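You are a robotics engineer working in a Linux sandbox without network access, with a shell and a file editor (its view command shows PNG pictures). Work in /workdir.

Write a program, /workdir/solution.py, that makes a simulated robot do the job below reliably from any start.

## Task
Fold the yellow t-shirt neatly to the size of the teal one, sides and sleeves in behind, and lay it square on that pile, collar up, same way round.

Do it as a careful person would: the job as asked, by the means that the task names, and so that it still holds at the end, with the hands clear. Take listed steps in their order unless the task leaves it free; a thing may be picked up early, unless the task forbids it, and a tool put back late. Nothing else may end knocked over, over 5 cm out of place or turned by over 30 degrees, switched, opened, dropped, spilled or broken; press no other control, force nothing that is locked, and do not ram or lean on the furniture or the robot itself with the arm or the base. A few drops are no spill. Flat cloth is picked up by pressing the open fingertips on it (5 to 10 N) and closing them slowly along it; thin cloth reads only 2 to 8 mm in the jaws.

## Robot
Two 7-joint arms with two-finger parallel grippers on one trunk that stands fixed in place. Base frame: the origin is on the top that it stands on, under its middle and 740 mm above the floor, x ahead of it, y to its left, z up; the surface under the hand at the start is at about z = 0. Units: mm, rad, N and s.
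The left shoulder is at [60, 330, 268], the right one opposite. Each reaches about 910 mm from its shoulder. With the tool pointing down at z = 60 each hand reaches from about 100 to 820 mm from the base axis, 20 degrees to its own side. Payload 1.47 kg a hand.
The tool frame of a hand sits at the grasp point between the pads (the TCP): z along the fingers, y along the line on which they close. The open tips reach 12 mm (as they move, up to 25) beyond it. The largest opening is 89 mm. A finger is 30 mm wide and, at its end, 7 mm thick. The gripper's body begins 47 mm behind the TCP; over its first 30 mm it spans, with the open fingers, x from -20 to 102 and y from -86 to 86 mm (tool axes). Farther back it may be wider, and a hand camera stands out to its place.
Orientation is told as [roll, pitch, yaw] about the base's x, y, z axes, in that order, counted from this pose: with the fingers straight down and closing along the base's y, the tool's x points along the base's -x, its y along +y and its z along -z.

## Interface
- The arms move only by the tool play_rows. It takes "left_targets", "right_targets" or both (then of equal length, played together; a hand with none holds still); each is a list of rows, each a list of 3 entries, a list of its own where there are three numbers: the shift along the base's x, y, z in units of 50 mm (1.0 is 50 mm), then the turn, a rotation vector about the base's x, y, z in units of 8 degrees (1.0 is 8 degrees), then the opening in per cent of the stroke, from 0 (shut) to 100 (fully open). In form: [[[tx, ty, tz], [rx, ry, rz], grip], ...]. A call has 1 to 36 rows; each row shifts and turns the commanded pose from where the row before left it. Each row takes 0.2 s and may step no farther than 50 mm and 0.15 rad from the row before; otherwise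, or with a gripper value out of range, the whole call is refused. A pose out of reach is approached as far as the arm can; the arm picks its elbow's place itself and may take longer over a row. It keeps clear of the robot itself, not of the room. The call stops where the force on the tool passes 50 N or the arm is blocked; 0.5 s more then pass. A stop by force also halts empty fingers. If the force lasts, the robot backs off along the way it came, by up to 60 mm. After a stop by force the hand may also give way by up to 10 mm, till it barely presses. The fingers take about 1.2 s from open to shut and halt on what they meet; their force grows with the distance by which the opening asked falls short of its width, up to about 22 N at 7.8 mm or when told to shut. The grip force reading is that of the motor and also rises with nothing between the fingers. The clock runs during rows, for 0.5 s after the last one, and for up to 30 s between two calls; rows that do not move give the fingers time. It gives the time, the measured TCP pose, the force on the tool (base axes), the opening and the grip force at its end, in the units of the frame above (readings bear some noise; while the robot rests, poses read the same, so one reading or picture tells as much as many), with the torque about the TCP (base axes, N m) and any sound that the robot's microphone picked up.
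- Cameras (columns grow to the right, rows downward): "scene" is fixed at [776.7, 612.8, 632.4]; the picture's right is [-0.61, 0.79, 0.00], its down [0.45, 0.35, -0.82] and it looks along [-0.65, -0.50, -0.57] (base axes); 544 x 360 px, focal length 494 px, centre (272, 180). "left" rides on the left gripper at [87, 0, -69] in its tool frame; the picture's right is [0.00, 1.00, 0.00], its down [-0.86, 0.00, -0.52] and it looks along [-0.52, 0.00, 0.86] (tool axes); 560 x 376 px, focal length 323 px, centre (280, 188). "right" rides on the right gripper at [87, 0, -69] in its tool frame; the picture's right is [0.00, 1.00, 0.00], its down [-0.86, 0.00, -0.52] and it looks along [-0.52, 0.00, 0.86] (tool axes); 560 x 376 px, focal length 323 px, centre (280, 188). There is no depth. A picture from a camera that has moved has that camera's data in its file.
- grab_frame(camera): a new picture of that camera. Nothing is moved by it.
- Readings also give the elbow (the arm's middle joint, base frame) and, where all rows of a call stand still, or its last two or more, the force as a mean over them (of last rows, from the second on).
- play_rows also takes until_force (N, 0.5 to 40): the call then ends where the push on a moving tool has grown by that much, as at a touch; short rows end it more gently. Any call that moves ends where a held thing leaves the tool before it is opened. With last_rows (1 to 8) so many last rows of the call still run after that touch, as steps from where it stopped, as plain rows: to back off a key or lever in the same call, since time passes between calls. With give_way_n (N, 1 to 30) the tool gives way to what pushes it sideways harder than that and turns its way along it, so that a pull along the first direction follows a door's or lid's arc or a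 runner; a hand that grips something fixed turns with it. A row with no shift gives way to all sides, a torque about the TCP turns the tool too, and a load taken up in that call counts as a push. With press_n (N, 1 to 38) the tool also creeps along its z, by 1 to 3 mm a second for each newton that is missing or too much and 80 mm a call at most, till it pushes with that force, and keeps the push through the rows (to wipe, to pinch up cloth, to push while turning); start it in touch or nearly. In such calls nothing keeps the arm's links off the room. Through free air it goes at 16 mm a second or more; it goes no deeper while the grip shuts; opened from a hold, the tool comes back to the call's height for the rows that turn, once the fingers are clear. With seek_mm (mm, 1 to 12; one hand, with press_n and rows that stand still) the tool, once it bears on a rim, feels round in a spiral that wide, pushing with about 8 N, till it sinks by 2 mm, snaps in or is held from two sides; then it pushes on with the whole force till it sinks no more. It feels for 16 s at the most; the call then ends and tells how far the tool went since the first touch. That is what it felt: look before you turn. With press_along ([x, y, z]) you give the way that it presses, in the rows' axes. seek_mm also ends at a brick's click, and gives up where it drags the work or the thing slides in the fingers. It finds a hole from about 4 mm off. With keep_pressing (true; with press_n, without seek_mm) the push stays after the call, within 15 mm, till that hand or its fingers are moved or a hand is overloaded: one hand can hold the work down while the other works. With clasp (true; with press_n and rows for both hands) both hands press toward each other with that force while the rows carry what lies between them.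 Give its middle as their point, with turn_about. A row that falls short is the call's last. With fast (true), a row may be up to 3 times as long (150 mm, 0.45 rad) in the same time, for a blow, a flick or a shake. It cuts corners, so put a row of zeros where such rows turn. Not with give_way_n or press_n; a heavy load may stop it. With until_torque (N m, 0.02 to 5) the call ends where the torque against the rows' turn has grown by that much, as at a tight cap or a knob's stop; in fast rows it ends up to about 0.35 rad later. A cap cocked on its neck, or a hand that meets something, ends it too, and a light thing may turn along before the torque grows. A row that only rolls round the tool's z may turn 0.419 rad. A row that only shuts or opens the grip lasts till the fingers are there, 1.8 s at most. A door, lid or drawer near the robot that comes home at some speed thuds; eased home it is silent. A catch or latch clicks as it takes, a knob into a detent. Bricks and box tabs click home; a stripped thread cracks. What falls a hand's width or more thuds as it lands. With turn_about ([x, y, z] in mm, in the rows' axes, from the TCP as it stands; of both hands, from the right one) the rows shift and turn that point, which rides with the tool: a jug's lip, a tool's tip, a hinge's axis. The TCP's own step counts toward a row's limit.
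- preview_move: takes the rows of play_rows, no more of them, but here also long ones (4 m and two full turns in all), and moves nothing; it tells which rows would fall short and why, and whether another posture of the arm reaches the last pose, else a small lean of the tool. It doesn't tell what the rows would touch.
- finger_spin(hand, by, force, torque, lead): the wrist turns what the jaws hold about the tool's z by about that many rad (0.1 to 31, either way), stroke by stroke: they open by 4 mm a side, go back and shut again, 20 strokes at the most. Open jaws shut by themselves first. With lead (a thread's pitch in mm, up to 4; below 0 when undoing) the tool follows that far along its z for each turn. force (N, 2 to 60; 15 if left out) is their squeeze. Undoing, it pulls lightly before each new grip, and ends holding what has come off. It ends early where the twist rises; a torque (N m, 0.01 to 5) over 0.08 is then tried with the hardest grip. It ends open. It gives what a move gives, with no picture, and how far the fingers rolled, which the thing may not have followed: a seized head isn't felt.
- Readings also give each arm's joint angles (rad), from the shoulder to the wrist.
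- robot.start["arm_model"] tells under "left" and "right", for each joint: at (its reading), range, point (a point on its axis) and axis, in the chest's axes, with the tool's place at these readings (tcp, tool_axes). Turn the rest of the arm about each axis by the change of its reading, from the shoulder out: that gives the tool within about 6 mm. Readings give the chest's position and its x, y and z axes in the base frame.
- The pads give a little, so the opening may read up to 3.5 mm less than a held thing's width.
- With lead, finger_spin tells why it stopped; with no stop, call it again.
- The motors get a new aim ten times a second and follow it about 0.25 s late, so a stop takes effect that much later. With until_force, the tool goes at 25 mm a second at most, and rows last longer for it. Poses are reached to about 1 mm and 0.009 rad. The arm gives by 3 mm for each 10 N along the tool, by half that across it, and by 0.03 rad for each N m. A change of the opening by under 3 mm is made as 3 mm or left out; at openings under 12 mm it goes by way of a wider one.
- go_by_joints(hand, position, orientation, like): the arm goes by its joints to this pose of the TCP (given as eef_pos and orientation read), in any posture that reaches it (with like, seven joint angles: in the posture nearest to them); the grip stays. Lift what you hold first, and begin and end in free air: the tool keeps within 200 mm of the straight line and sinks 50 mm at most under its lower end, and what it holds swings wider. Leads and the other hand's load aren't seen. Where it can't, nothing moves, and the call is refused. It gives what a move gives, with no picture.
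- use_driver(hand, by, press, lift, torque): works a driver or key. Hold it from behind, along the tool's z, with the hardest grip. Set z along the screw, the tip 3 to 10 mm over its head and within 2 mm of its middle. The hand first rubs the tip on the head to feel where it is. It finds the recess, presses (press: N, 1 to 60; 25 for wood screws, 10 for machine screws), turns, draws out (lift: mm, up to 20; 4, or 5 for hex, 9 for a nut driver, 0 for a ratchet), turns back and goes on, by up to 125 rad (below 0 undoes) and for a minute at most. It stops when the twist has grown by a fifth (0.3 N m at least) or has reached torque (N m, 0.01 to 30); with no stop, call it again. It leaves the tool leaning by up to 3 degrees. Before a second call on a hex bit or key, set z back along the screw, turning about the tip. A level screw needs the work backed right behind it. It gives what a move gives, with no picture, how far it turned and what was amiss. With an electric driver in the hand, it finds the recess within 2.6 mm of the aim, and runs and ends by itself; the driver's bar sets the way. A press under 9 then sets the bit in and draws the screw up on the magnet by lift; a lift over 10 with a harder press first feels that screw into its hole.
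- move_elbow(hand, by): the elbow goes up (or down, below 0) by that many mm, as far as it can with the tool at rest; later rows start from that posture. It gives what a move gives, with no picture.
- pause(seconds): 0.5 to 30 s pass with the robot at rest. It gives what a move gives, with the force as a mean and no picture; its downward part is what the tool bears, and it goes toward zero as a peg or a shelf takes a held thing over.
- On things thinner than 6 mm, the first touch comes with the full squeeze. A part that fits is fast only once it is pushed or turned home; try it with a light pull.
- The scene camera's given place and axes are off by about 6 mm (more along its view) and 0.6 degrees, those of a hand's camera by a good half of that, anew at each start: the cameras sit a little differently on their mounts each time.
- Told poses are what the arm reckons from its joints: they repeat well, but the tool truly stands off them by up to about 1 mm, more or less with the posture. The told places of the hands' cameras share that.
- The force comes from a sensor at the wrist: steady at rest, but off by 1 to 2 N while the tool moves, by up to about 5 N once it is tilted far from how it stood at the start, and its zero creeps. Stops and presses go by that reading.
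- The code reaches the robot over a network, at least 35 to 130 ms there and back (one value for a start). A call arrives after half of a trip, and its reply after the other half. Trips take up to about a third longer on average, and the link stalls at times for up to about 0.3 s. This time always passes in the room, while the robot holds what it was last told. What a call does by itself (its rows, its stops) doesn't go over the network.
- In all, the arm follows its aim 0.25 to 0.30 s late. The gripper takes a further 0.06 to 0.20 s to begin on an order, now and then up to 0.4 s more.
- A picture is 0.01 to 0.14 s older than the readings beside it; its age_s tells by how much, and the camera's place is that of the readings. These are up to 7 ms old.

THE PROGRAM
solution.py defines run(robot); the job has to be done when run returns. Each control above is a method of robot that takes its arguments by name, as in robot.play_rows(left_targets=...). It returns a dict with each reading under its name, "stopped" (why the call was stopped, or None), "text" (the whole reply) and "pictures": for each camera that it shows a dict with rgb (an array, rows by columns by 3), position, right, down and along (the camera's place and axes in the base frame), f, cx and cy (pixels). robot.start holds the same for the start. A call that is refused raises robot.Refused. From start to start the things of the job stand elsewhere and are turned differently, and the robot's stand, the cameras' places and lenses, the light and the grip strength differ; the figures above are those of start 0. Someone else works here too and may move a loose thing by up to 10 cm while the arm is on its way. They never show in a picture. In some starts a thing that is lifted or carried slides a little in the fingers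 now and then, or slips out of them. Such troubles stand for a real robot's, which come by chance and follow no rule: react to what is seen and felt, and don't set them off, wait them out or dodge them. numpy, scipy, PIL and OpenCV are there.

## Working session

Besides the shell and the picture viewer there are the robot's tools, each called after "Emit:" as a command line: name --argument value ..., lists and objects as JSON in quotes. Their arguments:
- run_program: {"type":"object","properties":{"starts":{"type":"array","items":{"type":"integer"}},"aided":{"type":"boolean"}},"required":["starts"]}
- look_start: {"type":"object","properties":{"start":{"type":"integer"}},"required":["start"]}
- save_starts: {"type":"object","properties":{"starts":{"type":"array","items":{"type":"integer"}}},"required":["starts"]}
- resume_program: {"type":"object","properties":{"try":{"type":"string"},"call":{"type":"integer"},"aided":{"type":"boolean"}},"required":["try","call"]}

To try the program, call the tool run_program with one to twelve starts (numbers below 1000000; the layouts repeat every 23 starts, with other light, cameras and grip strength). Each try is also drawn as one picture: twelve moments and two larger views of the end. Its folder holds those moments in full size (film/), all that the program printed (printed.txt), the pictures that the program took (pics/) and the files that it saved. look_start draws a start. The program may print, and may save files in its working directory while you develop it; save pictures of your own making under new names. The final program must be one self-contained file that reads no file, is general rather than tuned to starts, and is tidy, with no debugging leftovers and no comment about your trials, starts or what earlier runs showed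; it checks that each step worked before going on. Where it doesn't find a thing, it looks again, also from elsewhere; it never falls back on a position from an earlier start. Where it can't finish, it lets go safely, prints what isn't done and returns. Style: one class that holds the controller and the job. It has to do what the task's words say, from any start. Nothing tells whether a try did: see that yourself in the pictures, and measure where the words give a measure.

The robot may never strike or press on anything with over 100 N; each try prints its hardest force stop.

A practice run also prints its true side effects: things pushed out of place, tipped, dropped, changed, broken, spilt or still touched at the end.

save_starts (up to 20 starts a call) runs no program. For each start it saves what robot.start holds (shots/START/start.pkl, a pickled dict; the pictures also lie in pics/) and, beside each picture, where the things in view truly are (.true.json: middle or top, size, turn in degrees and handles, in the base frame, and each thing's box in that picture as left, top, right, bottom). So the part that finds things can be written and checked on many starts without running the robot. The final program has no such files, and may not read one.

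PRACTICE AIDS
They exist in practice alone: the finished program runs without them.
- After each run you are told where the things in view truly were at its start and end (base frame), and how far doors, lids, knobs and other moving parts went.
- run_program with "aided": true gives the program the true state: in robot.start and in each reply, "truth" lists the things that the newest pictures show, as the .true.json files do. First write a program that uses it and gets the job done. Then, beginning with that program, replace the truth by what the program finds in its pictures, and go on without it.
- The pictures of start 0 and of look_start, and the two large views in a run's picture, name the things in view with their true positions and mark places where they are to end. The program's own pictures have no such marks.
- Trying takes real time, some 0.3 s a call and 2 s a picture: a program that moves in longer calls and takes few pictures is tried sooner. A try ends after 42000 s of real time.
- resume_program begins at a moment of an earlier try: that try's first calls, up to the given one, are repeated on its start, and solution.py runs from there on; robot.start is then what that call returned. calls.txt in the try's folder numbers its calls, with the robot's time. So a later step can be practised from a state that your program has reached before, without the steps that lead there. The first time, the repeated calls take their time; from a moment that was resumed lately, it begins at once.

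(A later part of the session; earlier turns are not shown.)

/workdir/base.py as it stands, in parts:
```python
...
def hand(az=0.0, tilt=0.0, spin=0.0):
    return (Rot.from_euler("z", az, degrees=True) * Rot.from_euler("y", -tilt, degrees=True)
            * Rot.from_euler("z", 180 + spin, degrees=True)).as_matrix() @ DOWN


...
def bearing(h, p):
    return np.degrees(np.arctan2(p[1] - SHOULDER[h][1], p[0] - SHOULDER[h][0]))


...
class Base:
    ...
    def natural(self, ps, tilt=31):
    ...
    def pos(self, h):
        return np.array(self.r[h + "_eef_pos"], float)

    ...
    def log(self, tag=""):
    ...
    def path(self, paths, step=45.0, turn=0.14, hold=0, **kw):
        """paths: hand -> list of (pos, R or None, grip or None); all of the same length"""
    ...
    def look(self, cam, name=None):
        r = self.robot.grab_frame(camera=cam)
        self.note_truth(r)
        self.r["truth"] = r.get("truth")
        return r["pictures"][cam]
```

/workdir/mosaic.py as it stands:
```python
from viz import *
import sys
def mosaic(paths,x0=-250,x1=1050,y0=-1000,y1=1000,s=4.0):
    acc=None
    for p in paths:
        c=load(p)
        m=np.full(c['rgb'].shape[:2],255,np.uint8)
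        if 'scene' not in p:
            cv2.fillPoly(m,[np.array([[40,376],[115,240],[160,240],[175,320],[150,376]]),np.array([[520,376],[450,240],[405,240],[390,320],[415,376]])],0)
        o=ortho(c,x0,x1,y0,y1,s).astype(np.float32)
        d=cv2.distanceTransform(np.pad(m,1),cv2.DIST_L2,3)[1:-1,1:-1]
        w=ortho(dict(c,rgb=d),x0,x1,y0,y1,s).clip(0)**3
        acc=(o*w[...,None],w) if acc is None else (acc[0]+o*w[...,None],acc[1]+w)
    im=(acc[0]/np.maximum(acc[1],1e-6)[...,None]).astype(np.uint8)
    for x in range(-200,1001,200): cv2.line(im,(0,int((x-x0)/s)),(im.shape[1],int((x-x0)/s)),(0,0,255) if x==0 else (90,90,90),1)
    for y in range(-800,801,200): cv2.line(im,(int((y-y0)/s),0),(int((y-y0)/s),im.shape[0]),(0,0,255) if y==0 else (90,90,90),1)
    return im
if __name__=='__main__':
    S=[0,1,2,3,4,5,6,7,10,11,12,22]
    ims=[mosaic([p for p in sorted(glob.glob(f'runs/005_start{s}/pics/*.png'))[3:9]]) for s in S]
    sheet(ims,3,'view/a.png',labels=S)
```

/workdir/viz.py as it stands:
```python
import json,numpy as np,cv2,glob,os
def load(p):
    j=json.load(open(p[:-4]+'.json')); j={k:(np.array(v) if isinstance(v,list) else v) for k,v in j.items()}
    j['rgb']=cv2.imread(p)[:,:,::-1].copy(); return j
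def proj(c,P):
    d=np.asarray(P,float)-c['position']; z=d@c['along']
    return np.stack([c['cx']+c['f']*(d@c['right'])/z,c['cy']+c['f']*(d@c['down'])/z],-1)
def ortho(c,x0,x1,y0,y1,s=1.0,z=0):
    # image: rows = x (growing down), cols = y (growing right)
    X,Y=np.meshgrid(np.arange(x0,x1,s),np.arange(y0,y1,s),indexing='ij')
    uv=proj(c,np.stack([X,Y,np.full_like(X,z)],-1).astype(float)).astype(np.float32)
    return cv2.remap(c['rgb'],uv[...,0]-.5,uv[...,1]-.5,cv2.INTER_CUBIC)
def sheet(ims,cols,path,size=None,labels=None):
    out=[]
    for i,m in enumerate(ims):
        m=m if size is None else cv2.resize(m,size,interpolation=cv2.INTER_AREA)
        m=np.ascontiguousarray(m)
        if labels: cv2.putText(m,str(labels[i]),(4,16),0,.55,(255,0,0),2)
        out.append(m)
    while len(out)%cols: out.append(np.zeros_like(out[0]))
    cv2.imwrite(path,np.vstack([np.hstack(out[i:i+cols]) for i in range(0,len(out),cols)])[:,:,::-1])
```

View /workdir/view/a.png

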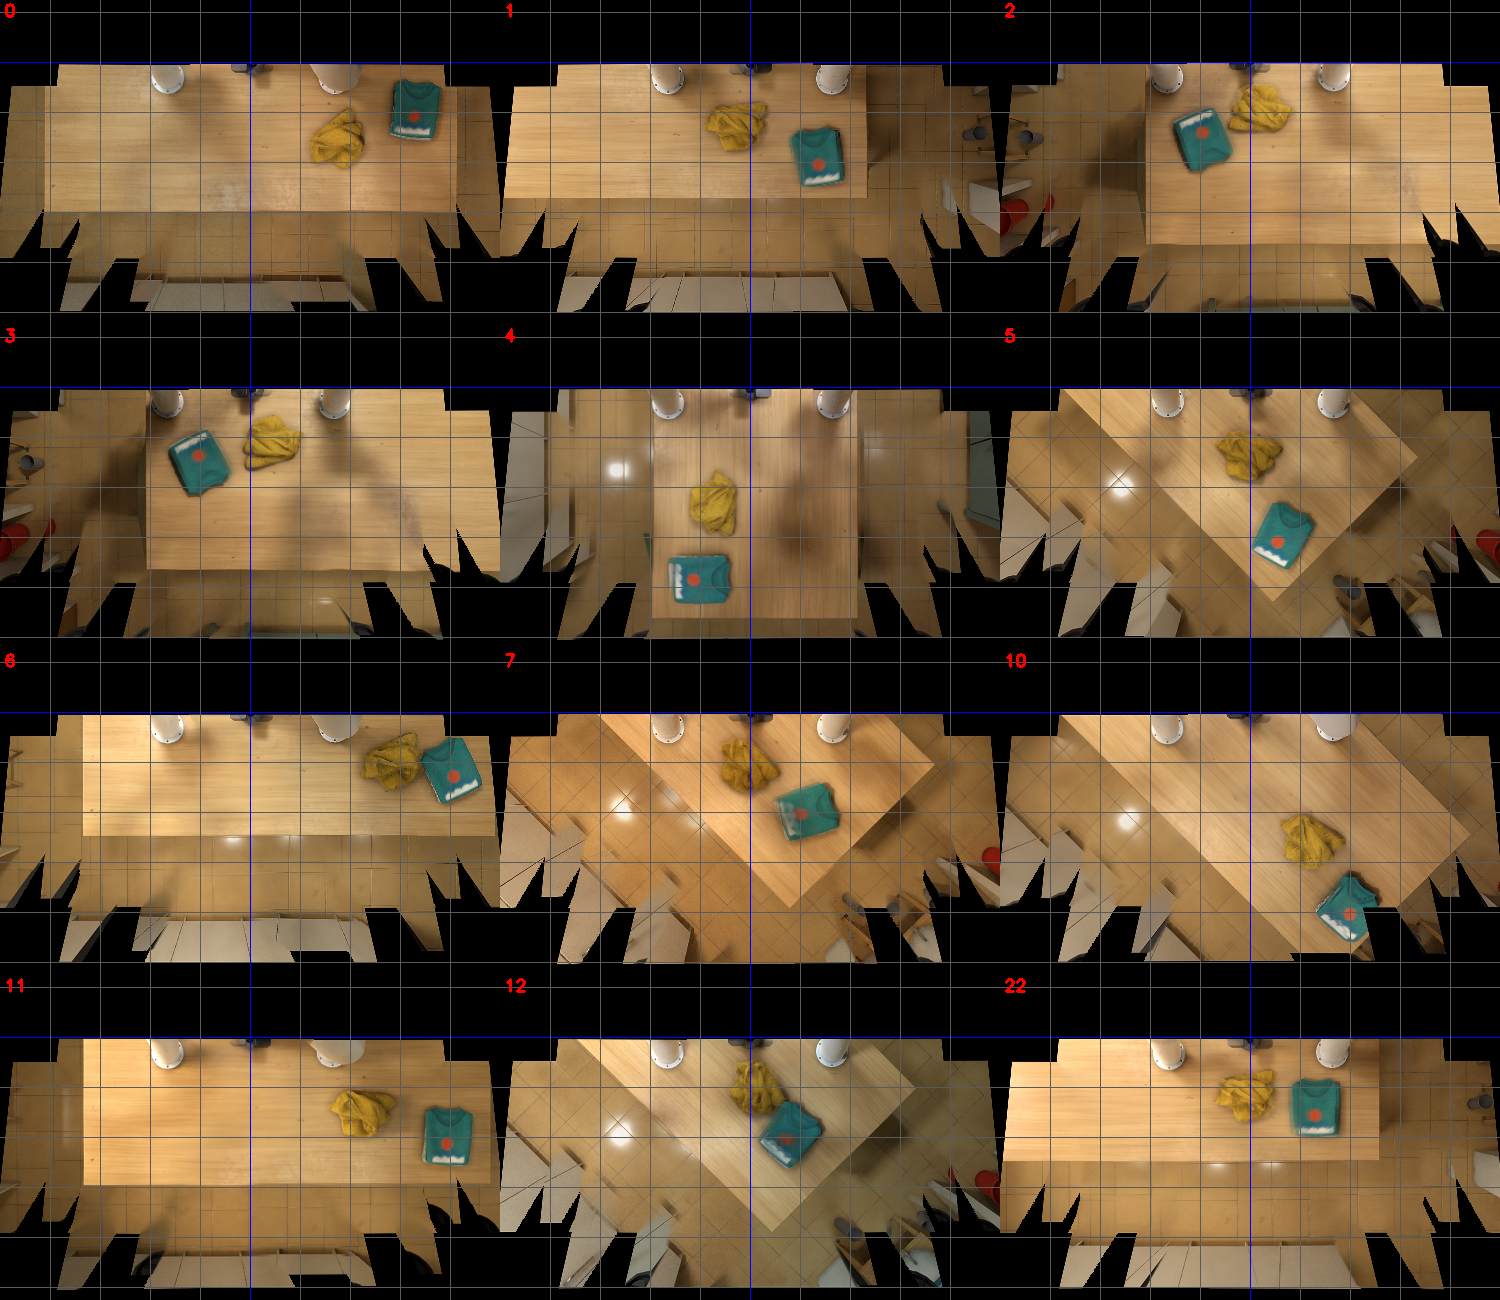

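```bash
cd /workdir; python3 - <<'E'
from viz import *
a=load(sorted(glob.glob('runs/006_start181/pics/*.png'))[-1]); b=load(sorted(glob.glob('runs/006_start158/pics/*.png'))[-1])
c=load(sorted(glob.glob('runs/006_start181/pics/*.png'))[-2]); d=load(sorted(glob.glob('runs/006_start158/pics/*.png'))[-2])
sheet([x['rgb'] for x in (a,b,c,d)],2,'view/a.png',size=(840,560))
E
ls runs/006_start181/film
```

```text
00_0s.png
01_5s.png
02_17s.png
03_22s.png
04_39s.png
05_47s.png
06_52s.png
07_57s.png
08_65s.png
09_67s.png
10_79s.png
11_82s.png
```

View /workdir/view/a.png

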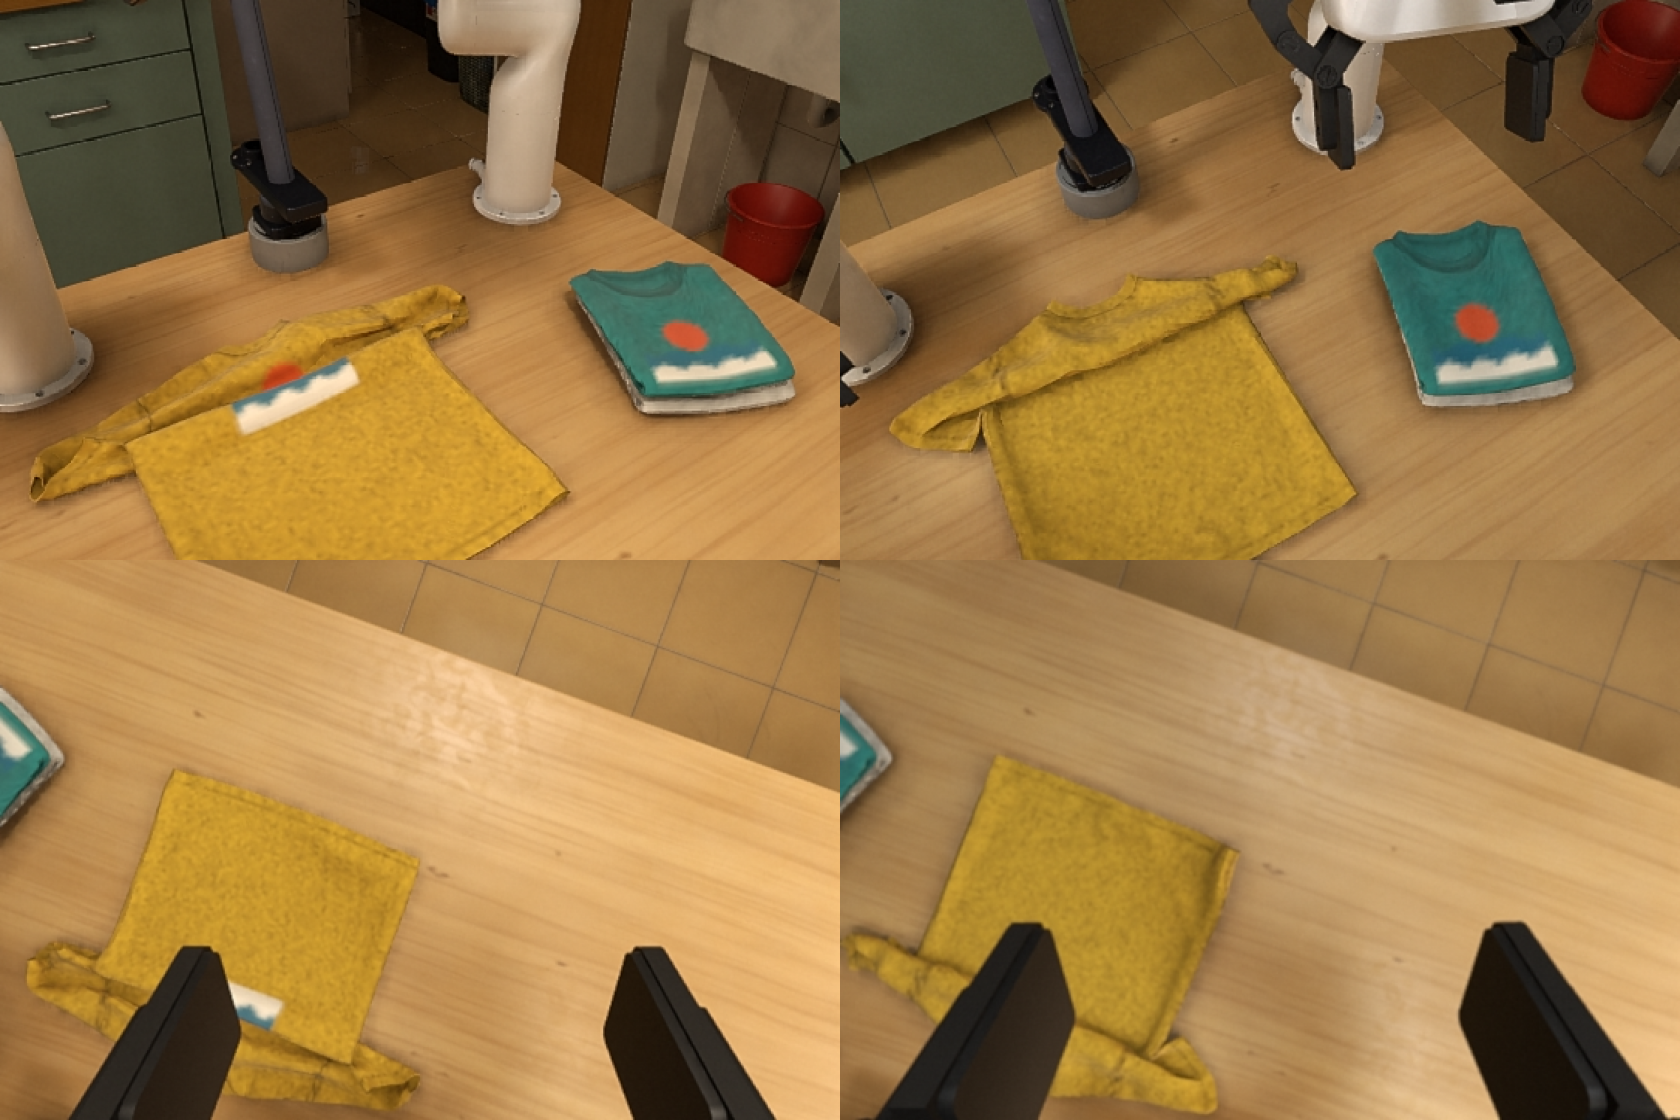

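```bash
cd /workdir; sed -n '/^def run/,$p' runs/005_start0/solution.py; head -c 2500 runs/005_start0/log.txt
```

```text
def run(robot):
    b = Base(robot)
    print("wall", time.time())
    y = [t for t in robot.start["truth"] if "yellow" in t["name"]][0]
    c = np.array(y["centre"])
    b.path({"left": [([330, 260, 520], tool(0, 25))], "right": [([330, -260, 520], tool(0, 25))]})
    b.log("up")
    b.look("left"); b.look("right")
    b.path({"left": [([450, 130, 500], tool(0, 15))], "right": [([450, -130, 500], tool(0, 15))]})
    b.log("up")
    b.look("left"); b.look("right")
    b.path({"left": [([400, 480, 480], tool(0, 25))], "right": [([400, -480, 480], tool(0, 25))]})
    b.log("up")
    b.look("left"); b.look("right")
    h = "left" if c[1] > 0 else "right"
    b.go(h, [c[0] + 60, c[1], 200], tool(0, 31))
    b.look(h)
    b.log("close")
    b.go(h, [c[0], c[1], 100], tool(0))
    b.log("over")
    b.go(h, [c[0], c[1], 55])
    b.log("touch")
    print("wall", time.time())head: cannot open 'runs/005_start0/log.txt' for reading: No such file or directory
```

```bash
cd /workdir; cat > exp.py <<'E'

def run(robot):
    import os, json
    S = [8, 9, 13, 14, 15, 16, 17, 18, 19, 20, 21, 12]
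    k = S.index(int(os.getcwd().split("start")[-1]) % 23)
    b = Base(robot)
    b.look("scene")
    b.natural({"left": np.array([330., 200, 520]), "right": np.array([330., -200, 520])})
    b.log("natural")
    b.look("left"); b.look("right")
    for x, y, z, t in ((300, 560, 500, 35), (560, 200, 470, 40)):
        b.path({h: [([x, s * y, z], hand(bearing(h, [x, s * y]), t))] for h, s in (("left", 1), ("right", -1))})
        b.log("pose")
        b.look("left"); b.look("right")
    b.path({"left": [([200, 600, 450], hand(60, 20), 0)], "right": [([350, -150, 350], hand(30, 0), 30)]}, hold=5)
    b.log("park")
    b.look("left"); b.look("right")
    pts = [(x, y) for x in range(-50, 251, 25) for y in range(-450, 226, 25)] + [(x, y) for x in range(300, 901, 50) for y in range(-450, 451, 75)]
    jobs = [(p, d) for p in pts for d in (-120, -60, 0, 60, 120)]
    out = []
    p0 = b.pos("right")
    for (x, y), d in jobs[k::12]:
        az = bearing("right", (x, y)) + d
        mid = np.array([60 + 330 * np.cos(np.radians(az - d)), -330 + 330 * np.sin(np.radians(az - d)), 150])
        if az - d > 55:
            mid = np.array([280, y, 150.])
        rows = [[((mid - p0) / 50).tolist(), [0, 0, (az - 30) / 8], 30], [((np.array([x, y, 100]) - mid) / 50).tolist(), [0, 0, 0], 30], [[0, 0, -1.5], [0, 0, 0], 30]]
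        try:
            t = robot.preview_move(right_targets=rows)["text"]
        except robot.Refused as e:
            t = "REFUSED " + str(e)
        out.append((x, y, d, t))
    json.dump(out, open("reach.json", "w"))
E
cat base.py exp.py > solution.py
```

```text
(no output)
```

Emit:
run_program --starts '[8,9,13,14,15,16,17,18,19,20,21,12]' --aided true

```text
start 8: the program ran to its end; ended at 30 s after 236 calls; force stops 0; side effects: none; picture: runs/007_start8/film.png
truly, at the start (base frame, mm): yellow t-shirt middle [318.0, -33.0, 26.0], its own corners (two of the hem, then the upper outer ends) [[312.0, -15.0, 1.0], [289.0, -78.0, 1.0], [276.0, -118.0, 5.0], [332.0, 65.0, 1.0]], the middle of its top edge [230.0, -107.0, 1.0], 24% lying open; folded teal t-shirt middle [569.0, 172.0, 31.0], turned 24.0 degrees; folded white t-shirt middle [576.0, 171.0, 10.0], turned 22.0 degrees
truly, at the end (base frame, mm): yellow t-shirt middle [318.0, -33.0, 26.0], its own corners (two of the hem, then the upper outer ends) [[312.0, -15.0, 1.0], [289.0, -78.0, 1.0], [276.0, -118.0, 5.0], [332.0, 65.0, 1.0]], the middle of its top edge [230.0, -107.0, 1.0], 24% lying open

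start 9: the program ran to its end; ended at 34 s after 235 calls; force stops 0; side effects: none; picture: runs/007_start9/film.png
truly, at the start (base frame, mm): yellow t-shirt middle [307.0, -45.0, 26.0], its own corners (two of the hem, then the upper outer ends) [[294.0, -31.0, 1.0], [300.0, -98.0, 1.0], [304.0, -140.0, 5.0], [280.0, 50.0, 1.0]], the middle of its top edge [257.0, -148.0, 1.0], 24% lying open; folded teal t-shirt middle [475.0, 235.0, 31.0], turned 47.0 degrees; folded white t-shirt middle [482.0, 240.0, 10.0], turned 44.0 degrees
truly, at the end (base frame, mm): yellow t-shirt middle [307.0, -45.0, 26.0], its own corners (two of the hem, then the upper outer ends) [[294.0, -31.0, 1.0], [300.0, -98.0, 1.0], [304.0, -140.0, 5.0], [280.0, 50.0, 1.0]], the middle of its top edge [257.0, -148.0, 1.0], 24% lying open

start 13: the program ran to its end; ended at 35 s after 235 calls; force stops 0; side effects: none; picture: runs/007_start13/film.png
truly, at the start (base frame, mm): yellow t-shirt middle [498.0, 171.0, 26.0], its own corners (two of the hem, then the upper outer ends) [[488.0, 186.0, 1.0], [481.0, 120.0, 1.0], [477.0, 78.0, 5.0], [488.0, 269.0, 1.0]], the middle of its top edge [430.0, 78.0, 1.0], 24% lying open
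truly, at the end (base frame, mm): yellow t-shirt middle [498.0, 171.0, 26.0], its own corners (two of the hem, then the upper outer ends) [[488.0, 186.0, 1.0], [481.0, 120.0, 1.0], [477.0, 78.0, 5.0], [488.0, 269.0, 1.0]], the middle of its top edge [430.0, 78.0, 1.0], 24% lying open

start 14: the program ran to its end; ended at 31 s after 235 calls; force stops 0; side effects: none; picture: runs/007_start14/film.png
truly, at the start (base frame, mm): yellow t-shirt middle [407.0, 448.0, 26.0], its own corners (two of the hem, then the upper outer ends) [[390.0, 458.0, 1.0], [413.0, 395.0, 1.0], [429.0, 356.0, 5.0], [355.0, 532.0, 1.0]], the middle of its top edge [387.0, 335.0, 1.0], 24% lying open; folded teal t-shirt middle [443.0, 637.0, 31.0], turned 72.0 degrees; folded white t-shirt middle [448.0, 643.0, 10.0], turned 69.0 degrees
truly, at the end (base frame, mm): yellow t-shirt middle [407.0, 448.0, 26.0], its own corners (two of the hem, then the upper outer ends) [[390.0, 458.0, 1.0], [413.0, 395.0, 1.0], [429.0, 356.0, 5.0], [355.0, 532.0, 1.0]], the middle of its top edge [387.0, 335.0, 1.0], 24% lying open

start 15: the program ran to its end; ended at 34 s after 235 calls; force stops 0; side effects: none; picture: runs/007_start15/film.png
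truly, at the start (base frame, mm): yellow t-shirt middle [483.0, 151.0, 26.0], its own corners (two of the hem, then the upper outer ends) [[480.0, 169.0, 1.0], [448.0, 111.0, 1.0], [428.0, 74.0, 5.0], [512.0, 245.0, 1.0]], the middle of its top edge [385.0, 91.0, 1.0], 24% lying open; folded teal t-shirt middle [652.0, 505.0, 31.0], turned 50.0 degrees; folded white t-shirt middle [654.0, 510.0, 10.0], turned 47.0 degrees
truly, at the end (base frame, mm): yellow t-shirt middle [483.0, 151.0, 26.0], its own corners (two of the hem, then the upper outer ends) [[480.0, 169.0, 1.0], [448.0, 111.0, 1.0], [428.0, 74.0, 5.0], [512.0, 245.0, 1.0]], the middle of its top edge [385.0, 91.0, 1.0], 24% lying open

start 16: the program ran to its end; ended at 30 s after 235 calls; force stops 0; side effects: none; picture: runs/007_start16/film.png
truly, at the start (base frame, mm): yellow t-shirt middle [521.0, 102.0, 26.0], its own corners (two of the hem, then the upper outer ends) [[511.0, 118.0, 1.0], [503.0, 52.0, 1.0], [499.0, 10.0, 5.0], [513.0, 201.0, 1.0]], the middle of its top edge [452.0, 11.0, 1.0], 24% lying open
truly, at the end (base frame, mm): yellow t-shirt middle [521.0, 102.0, 26.0], its own corners (two of the hem, then the upper outer ends) [[511.0, 118.0, 1.0], [503.0, 52.0, 1.0], [499.0, 10.0, 5.0], [513.0, 201.0, 1.0]], the middle of its top edge [452.0, 11.0, 1.0], 24% lying open

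start 17: the program ran to its end; ended at 47 s after 235 calls; force stops 0; side effects: none; picture: runs/007_start17/film.png
truly, at the start (base frame, mm): yellow t-shirt middle [250.0, 57.0, 26.0], its own corners (two of the hem, then the upper outer ends) [[244.0, 75.0, 1.0], [220.0, 12.0, 1.0], [206.0, -27.0, 5.0], [266.0, 154.0, 1.0]], the middle of its top edge [160.0, -15.0, 1.0], 24% lying open; folded teal t-shirt middle [493.0, 236.0, 31.0], turned 48.0 degrees; folded white t-shirt middle [497.0, 241.0, 10.0], turned 46.0 degrees
truly, at the end (base frame, mm): yellow t-shirt middle [250.0, 57.0, 26.0], its own corners (two of the hem, then the upper outer ends) [[244.0, 75.0, 1.0], [220.0, 12.0, 1.0], [206.0, -27.0, 5.0], [266.0, 154.0, 1.0]], the middle of its top edge [160.0, -15.0, 1.0], 24% lying open

start 18: the program ran to its end; ended at 30 s after 235 calls; force stops 0; side effects: none; picture: runs/007_start18/film.png
truly, at the start (base frame, mm): yellow t-shirt middle [494.0, -40.0, 26.0], its own corners (two of the hem, then the upper outer ends) [[476.0, -35.0, 1.0], [516.0, -89.0, 1.0], [541.0, -122.0, 5.0], [421.0, 26.0, 1.0]], the middle of its top edge [507.0, -154.0, 1.0], 24% lying open; folded teal t-shirt middle [511.0, 227.0, 31.0], turned 103.0 degrees; folded white t-shirt middle [509.0, 229.0, 10.0], turned 100.0 degrees
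truly, at the end (base frame, mm): yellow t-shirt middle [494.0, -40.0, 26.0], its own corners (two of the hem, then the upper outer ends) [[476.0, -35.0, 1.0], [516.0, -89.0, 1.0], [541.0, -122.0, 5.0], [421.0, 26.0, 1.0]], the middle of its top edge [507.0, -154.0, 1.0], 24% lying open

start 19: the program ran to its end; ended at 28 s after 235 calls; force stops 0; side effects: none; picture: runs/007_start19/film.png
truly, at the start (base frame, mm): yellow t-shirt middle [467.0, -49.0, 26.0], its own corners (two of the hem, then the upper outer ends) [[450.0, -43.0, 1.0], [485.0, -99.0, 1.0], [507.0, -135.0, 5.0], [400.0, 23.0, 1.0]], the middle of its top edge [470.0, -164.0, 1.0], 24% lying open; folded teal t-shirt middle [349.0, 222.0, 31.0], turned 83.0 degrees; folded white t-shirt middle [352.0, 237.0, 10.0], turned 81.0 degrees
truly, at the end (base frame, mm): yellow t-shirt middle [467.0, -49.0, 26.0], its own corners (two of the hem, then the upper outer ends) [[450.0, -43.0, 1.0], [485.0, -99.0, 1.0], [507.0, -135.0, 5.0], [400.0, 23.0, 1.0]], the middle of its top edge [470.0, -164.0, 1.0], 24% lying open

start 20: the program ran to its end; ended at 27 s after 235 calls; force stops 0; side effects: none; picture: runs/007_start20/film.png
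truly, at the start (base frame, mm): yellow t-shirt middle [456.0, -63.0, 26.0], its own corners (two of the hem, then the upper outer ends) [[437.0, -59.0, 1.0], [479.0, -111.0, 1.0], [505.0, -144.0, 5.0], [380.0, 1.0, 1.0]], the middle of its top edge [472.0, -177.0, 1.0], 24% lying open; folded teal t-shirt middle [392.0, 281.0, 31.0], turned 68.0 degrees; folded white t-shirt middle [398.0, 284.0, 10.0], turned 66.0 degrees
truly, at the end (base frame, mm): yellow t-shirt middle [456.0, -63.0, 26.0], its own corners (two of the hem, then the upper outer ends) [[437.0, -59.0, 1.0], [479.0, -111.0, 1.0], [505.0, -144.0, 5.0], [380.0, 1.0, 1.0]], the middle of its top edge [472.0, -177.0, 1.0], 24% lying open

start 21: the program ran to its end; ended at 32 s after 235 calls; force stops 0; side effects: none; picture: runs/007_start21/film.png
truly, at the start (base frame, mm): yellow t-shirt middle [310.0, -70.0, 26.0], its own corners (two of the hem, then the upper outer ends) [[305.0, -51.0, 1.0], [278.0, -112.0, 1.0], [261.0, -151.0, 5.0], [332.0, 27.0, 1.0]], the middle of its top edge [217.0, -136.0, 1.0], 24% lying open; folded teal t-shirt middle [458.0, 259.0, 31.0], turned 56.0 degrees; folded white t-shirt middle [458.0, 262.0, 10.0], turned 54.0 degrees
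truly, at the end (base frame, mm): yellow t-shirt middle [310.0, -70.0, 26.0], its own corners (two of the hem, then the upper outer ends) [[305.0, -51.0, 1.0], [278.0, -112.0, 1.0], [261.0, -151.0, 5.0], [332.0, 27.0, 1.0]], the middle of its top edge [217.0, -136.0, 1.0], 24% lying open

start 12: the program ran to its end; ended at 32 s after 235 calls; force stops 0; side effects: none; picture: runs/007_start12/film.png
truly, at the start (base frame, mm): yellow t-shirt middle [210.0, 34.0, 26.0], its own corners (two of the hem, then the upper outer ends) [[210.0, 53.0, 1.0], [169.0, 0.0, 1.0], [143.0, -34.0, 5.0], [254.0, 122.0, 1.0]], the middle of its top edge [104.0, -9.0, 1.0], 24% lying open; folded teal t-shirt middle [384.0, 165.0, 31.0], turned 49.0 degrees; folded white t-shirt middle [387.0, 170.0, 10.0], turned 47.0 degrees
truly, at the end (base frame, mm): yellow t-shirt middle [210.0, 34.0, 26.0], its own corners (two of the hem, then the upper outer ends) [[210.0, 53.0, 1.0], [169.0, 0.0, 1.0], [143.0, -34.0, 5.0], [254.0, 122.0, 1.0]], the middle of its top edge [104.0, -9.0, 1.0], 24% lying open; folded teal t-shirt middle [384.0, 165.0, 31.0], turned 49.0 degrees
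```

```bash
cd /workdir; python3 - <<'E'
import json,glob,re,collections
from viz import *
import mosaic
R=[]
for f in glob.glob('runs/007_start*/reach.json'): R+=json.load(open(f))
def key(t): return re.sub(r'-?\d+(\.\d+)?','N',t)[:230]
c=collections.Counter(key(r[3]) for r in R)
for k,v in c.most_common(8): print(v,repr(k))
json.dump(R,open('reach.json','w'))
S=[8, 9, 13, 14, 15, 16, 17, 18, 19, 20, 21, 12]
ims=[mosaic.mosaic(sorted(glob.glob(f'runs/007_start{s}/pics/*.png'))[4:10]) for s in S]
sheet(ims,3,'view/a.png',labels=S)
E
ls runs/007_start8/pics/*.png; grep -A2 -E 'natural|pose|park' runs/007_start17/log.txt | grep -v ' T '| cut -c1-200
```

```text
1227 'every row is in reach'
255 'right hand would fall short: row N, N (row N: the arm is stretched; short by N mm and N rad; no clear posture reaches the last pose from here)'
204 "right hand would fall short: row N, N (row N: the arm would meet the robot's body; short by N mm and N rad; no clear posture reaches the last pose from here)"
157 'right hand would fall short: row N, N (row N: the arm would meet the other arm; short by N mm and N rad; no clear posture reaches the last pose from here; it does with the tool turned by [N, N, N] rad about the base axes)'
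133 'right hand would fall short: row N (row N: joint N, N at its end (N is at the shoulder); short by N mm and N rad; another posture of the arm reaches the last pose)'
120 'right hand would fall short: row N, N (row N: joint N, N at its end (N is at the shoulder); short by N mm and N rad; no clear posture reaches the last pose from here)'
92 'right hand would fall short: row N, N (row N: joint N, N at its end (N is at the shoulder); short by N mm and N rad; no clear posture reaches the last pose from here; it does with the tool turned by [N, N, N] rad about the base ax'
70 'right hand would fall short: row N, N (row N: the arm is stretched; short by N mm and N rad; no clear posture reaches the last pose from here; it does with the tool turned by [N, N, N] rad about the base axes)'
runs/007_start8/pics/000_left.png
runs/007_start8/pics/000_right.png
runs/007_start8/pics/000_scene.png
runs/007_start8/pics/001_scene.png
runs/007_start8/pics/003_left.png
runs/007_start8/pics/004_right.png
runs/007_start8/pics/007_left.png
runs/007_start8/pics/008_right.png
runs/007_start8/pics/010_left.png
runs/007_start8/pics/011_right.png
runs/007_start8/pics/014_left.png
runs/007_start8/pics/015_right.png
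[    21 |    5.0] natural stop=
     left [330.6, 199.9, 519.8] F [0.0, 0.0, -1.1] w 88.8 0.2 q [0.337, -0.859, 0.045, 2.072, 0.072, 1.384, -0.066]
     right [329.1, -200.5, 519.7] F [0.2, -0.2, -0.1] w 88.8 0.1 q [0.3, -0.862, 0.059, 2.07, 0.094, 1.391, -0.087]
--
[    36 |    7.9] pose stop=
     left [299.6, 560.0, 499.6] F [-0.3, 0.1, -1.0] w 88.8 0.0 q [-0.248, -0.892, -0.229, 2.161, -0.37, 1.276, 0.316]
     right [300.5, -560.0, 499.7] F [0.6, -0.1, 0.2] w 88.8 0.1 q [-0.298, -0.88, -0.209, 2.161, -0.333, 1.262, 0.288]
--
[    53 |   11.7] pose stop=
     left [559.7, 200.6, 470.4] F [-0.1, -0.3, -1.2] w 88.8 0.1 q [0.305, -0.342, -0.042, 1.995, -0.028, 0.789, 0.023]
     right [559.3, -199.9, 470.5] F [0.4, 0.0, 0.3] w 88.8 0.1 q [0.236, -0.346, 0.017, 2.0, 0.007, 0.782, -0.003]
--
[    76 |   16.9] park stop=
     left [199.8, 599.2, 450.0] F [-0.1, -0.3, -0.3] w 0.0 17.2 q [-0.344, -0.895, -0.349, 2.138, -0.412, 1.534, 0.38]
     right [351.0, -149.4, 349.3] F [0.1, -0.3, -0.1] w 26.8 0.1 q [0.393, -0.461, 0.124, 2.128, 0.054, 1.471, -0.023]
```

View /workdir/view/a.png

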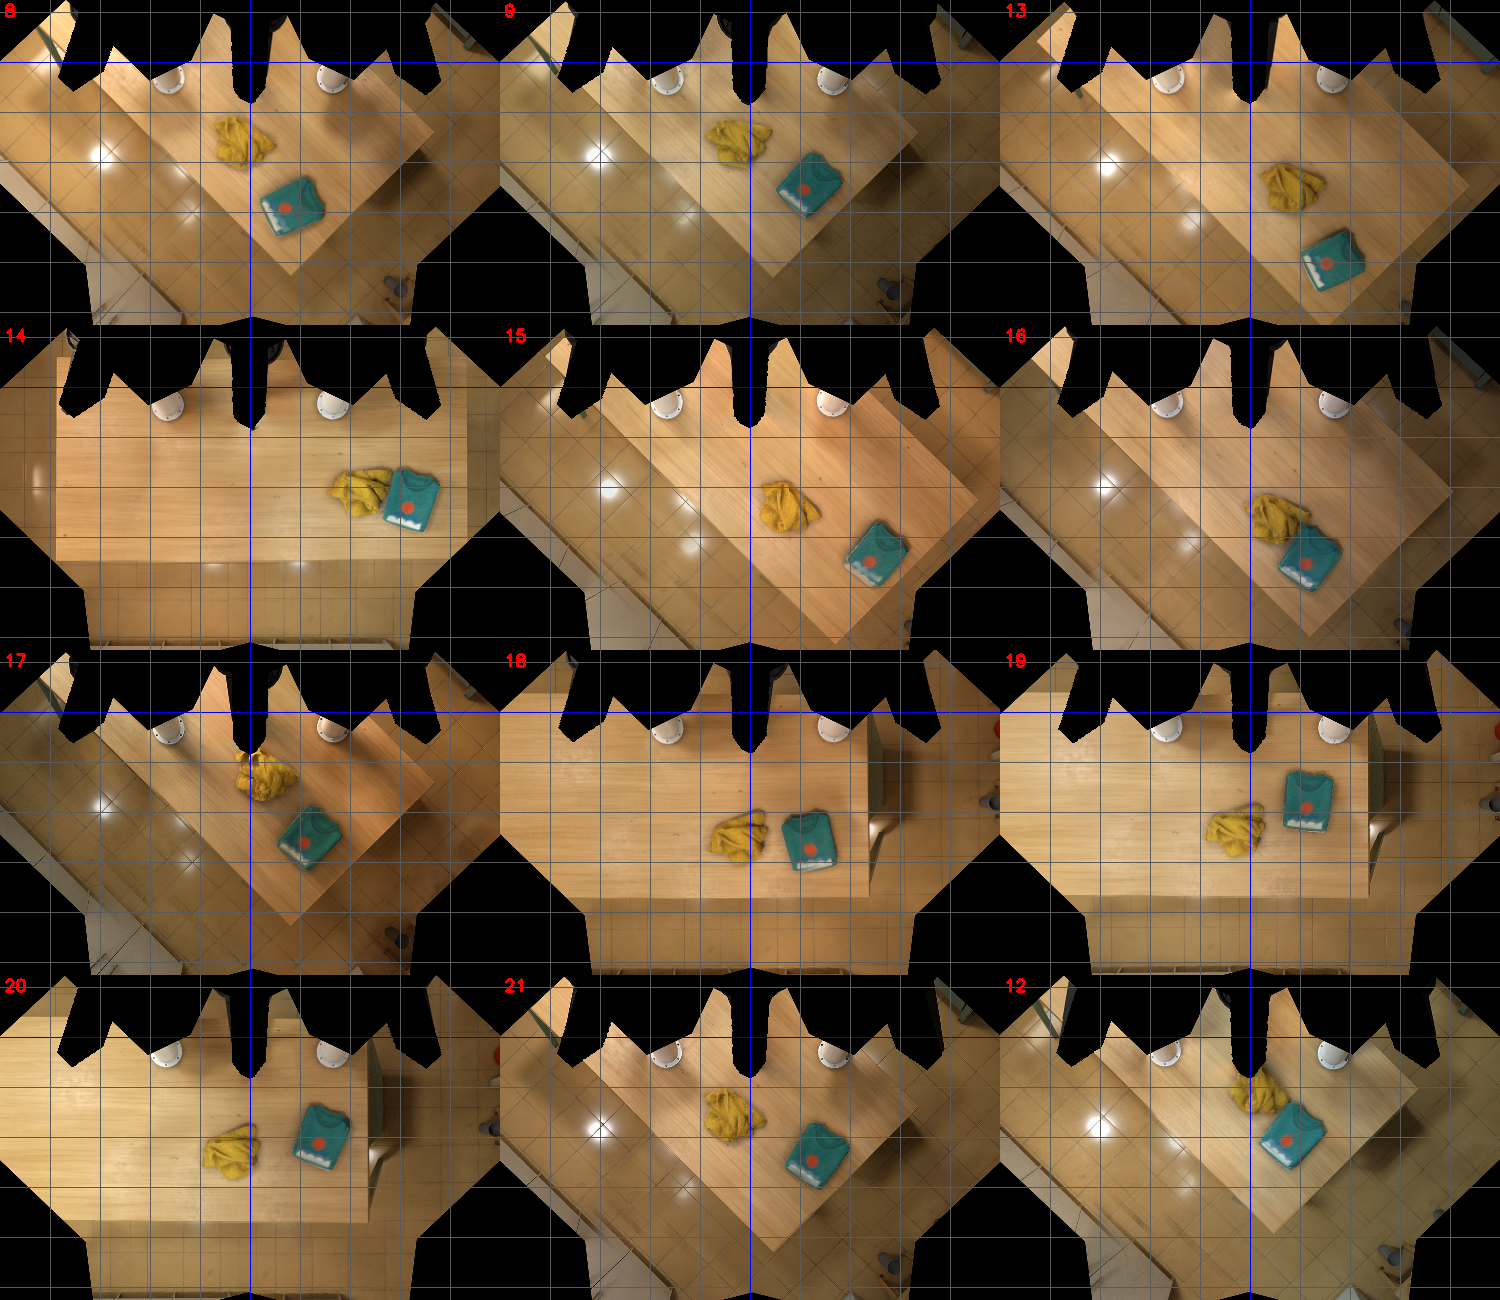

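```bash
cd /workdir; python3 - <<'E'
import json,re
R=json.load(open('reach.json'))
def code(t):
    if t.startswith('every'): return '.'
    if 'stretched' in t: return 'S'
    if "robot's body" in t: return 'B'
    if 'other arm' in t: return 'O'
    if 'joint' in t:
        return re.search(r'joint (\d)',t).group(1)
    if 'itself' in t: return 'I'
    return '?'
D={(x,y,d):code(t) for x,y,d,t in R}
print(set(t[:120] for x,y,d,t in R if code(t)=='?').__len__(), [t for x,y,d,t in R if code(t)=='?'][:3])
for xs,ys in ((range(-50,251,25),range(-450,226,25)),(range(300,901,50),range(-450,451,75))):
    print('     ',' '.join(f'{y:5d}' for y in ys))
    for x in xs: print(f'{x:5d}',' '.join(''.join(D[x,y,d] for d in (-120,-60,0,60,120)) for y in ys))
print([t for x,y,d,t in R if (x,y,d) in ((250,-325,0),(200,-325,0),(750,0,0),(100,-100,0))])
E
```

```text
0 []
       -450  -425  -400  -375  -350  -325  -300  -275  -250  -225  -200  -175  -150  -125  -100   -75   -50   -25     0    25    50    75   100   125   150   175   200   225
  -50 BBBBB BBBBB BBBBB BBBBB BBBBB BBB22 BBBB2 BBBB2 BBBBB BBBBB B11BB B...B ..... ..... .BB.. BBBB. BBBBB BBBBB BBBBB BBBBB BBBBB BBBBB BBBBB ..... OOOOO OOOOO OOOOO OOOOO
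  -25 BBBBB BBBBB BBBBB BBBBB BBBBB BBB22 BBBB2 BBBB2 BBBBB BBBBB B22BB BBBBB ..... ..... .BB.. BBBB. BBBBB BBBBB BBBBB BBBBB BBBBB BBBBB ..... ..... OOOOO OOOOO OOOOO OOOOO
    0 BBBBB BBBBB BBBBB BBBBB BBBBB BBB22 BBBB2 BBBB2 BBBBB BBBBB 2222B 2222B B.... ..B.. ..B.. BBBBB BBBBB BBBBB BBBBB BBBBB BBBBB BBBBB ..... ..... OOOOO OOOOO OOOOO OOOOO
   25 B222B B222B BBBBB BBBBB BBBBB BBB22 BBBB2 BBBBB BBB4B BB2BB 2222B 22222 B.... ..B.. ..B.. BBBBB BBBBB BBBBB BBBBB BBBBB BBBBB BB.BB ..... ..... OOOOO OOOOO OOOOO OOOOO
   50 22222 22222 22222 22222 BBBBB BBBB2 BBBBB 4BBBB BB4BB B22BB 2222B 22222 ..... ..... ..... .B.BB BBBBB BBBBB BBBBB BBBBB BBBBB B..BB ..... ..... OOOOO OOOOO OOOOO OOOOO
   75 22222 22222 22222 22222 B22B2 24224 BB2BB BB2BB B42BB B22BB 22222 22222 BB... ..... ..... ...B. ...B. .BBBB BBBBB B.BBB ....B ....B ..... ..... OOOOO OOOOO OOOOO OOOOO
  100 22222 22222 22222 22222 22222 2B22B 22222 22222 B22BB 22222 22222 22222 B.... ..... ..... ...B. ...B. ...B. ....B ....B ....B ....B ..... ..... OO.OO OOOOO OOOOO OOOOO
  125 22222 22222 22222 22222 22222 22222 22222 22222 22222 22222 22222 B2222 ..... ..... ..... ..... ..... ..... ..... ....B ..... ..... ..... ..... .O... OOOOO OOOOO OOOOO
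  150 22222 22222 22222 22222 22222 22222 22222 22222 22222 22222 22222 ..... ..... ..... ..... ..... ..... ..... ..... ..... ..... ..... ..... ..... ..... .O.OO OOOOO OOOOO
  175 222B2 22222 22222 22222 22222 22222 22222 22222 22222 22222 BBBBB ..... ..... ..... ..... ..... ..... ..... ..... ..... ..... ..... ..... ..... ..... ..... O.OO. OOOOO
  200 ..... 42B22 22222 22222 22222 22222 22222 22222 22222 BBBBB ..... ..... ..... ..... ..... ..... ..... ..... ..... ..... ..... ..... ..... ..... ..... ..... ..... ..OB.
  225 ..... ..... B.... 444B4 22222 22222 B2222 BBBBB ..... ..... ..... ..... ..... ..... ..... ..... ..... ..... ..... ..... ..... ..... ..... ..... ..... ..... ..... .....
  250 ..... ..... ..... ..... ..... ..... ..... ..... ..... ..... ..... ..... ..... ..... ..... ..... ..... ..... ..... ..... ..... ..... ..... ..... ..... ..... ..... .....
       -450  -375  -300  -225  -150   -75     0    75   150   225   300   375   450
  300 ..... ..... ..... ..... ..... ..... ..... ..... ..... ..... ..... SSSSS SSSSS
  350 ..... ..... ..... ..... ..... ..... ..... ..... ..... ..... ..... SSSSS SSSSS
  400 ..... ..... ..... ..... ..... ..... ..... ..... ..... ..... ..... SSSSS SSSSS
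  450 ..... ..... ..... ..... ..... ..... ..... ..... ..... ..... SSSSS SSSSS SSSSS
  500 ..... ..... ..... ..... ..... ..... ..... ..... ..... ..... SSSSS SSSSS SSSSS
  550 ..... ..... ..... ..... ..... ..... ..... ..... ..... SSSSS SSSSS SSSSS SSSSS
  600 ..... ..... ..... ..... ..... ..... ..... ..... ....S SSSSS SSSSS SSSSS SSSSS
  650 ..... ..... ..... ..... ..... ..... ..... ..... SSSSS SSSSS SSSSS SSSSS SSSSS
  700 ..... ..... ..... ..... ..... ..... ..... SSSSS SSSSS SSSSS SSSSS SSSSS SSSSS
  750 ..... ..... ..... ..... ..... SSSSS SSSSS SSSSS SSSSS SSSSS SSSSS SSSSS SSSSS
  800 SSSSS SSSSS SSSSS SSSSS SSSSS SSSSS SSSSS SSSSS SSSSS SSSSS SSSSS SSSSS SSSSS
  850 SSSSS SSSSS SSSSS SSSSS SSSSS SSSSS SSSSS SSSSS SSSSS SSSSS SSSSS SSSSS SSSSS
  900 SSSSS SSSSS SSSSS SSSSS SSSSS SSSSS SSSSS SSSSS SSSSS SSSSS SSSSS SSSSS SSSSS
['right hand would fall short: row 2, 3 (row 2: the arm is stretched; short by 45.0 mm and 0.0 rad; no clear posture reaches the last pose from here; it does with the tool turned by [0.227, -0.471, 0.0] rad about the base axes)', 'every row is in reach', 'every row is in reach', 'right hand would fall short: row 3 (row 3: joint 2, 4 at its end (1 is at the shoulder); short by 76.0 mm and 0.0 rad; another posture of the arm reaches the last pose)']
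```

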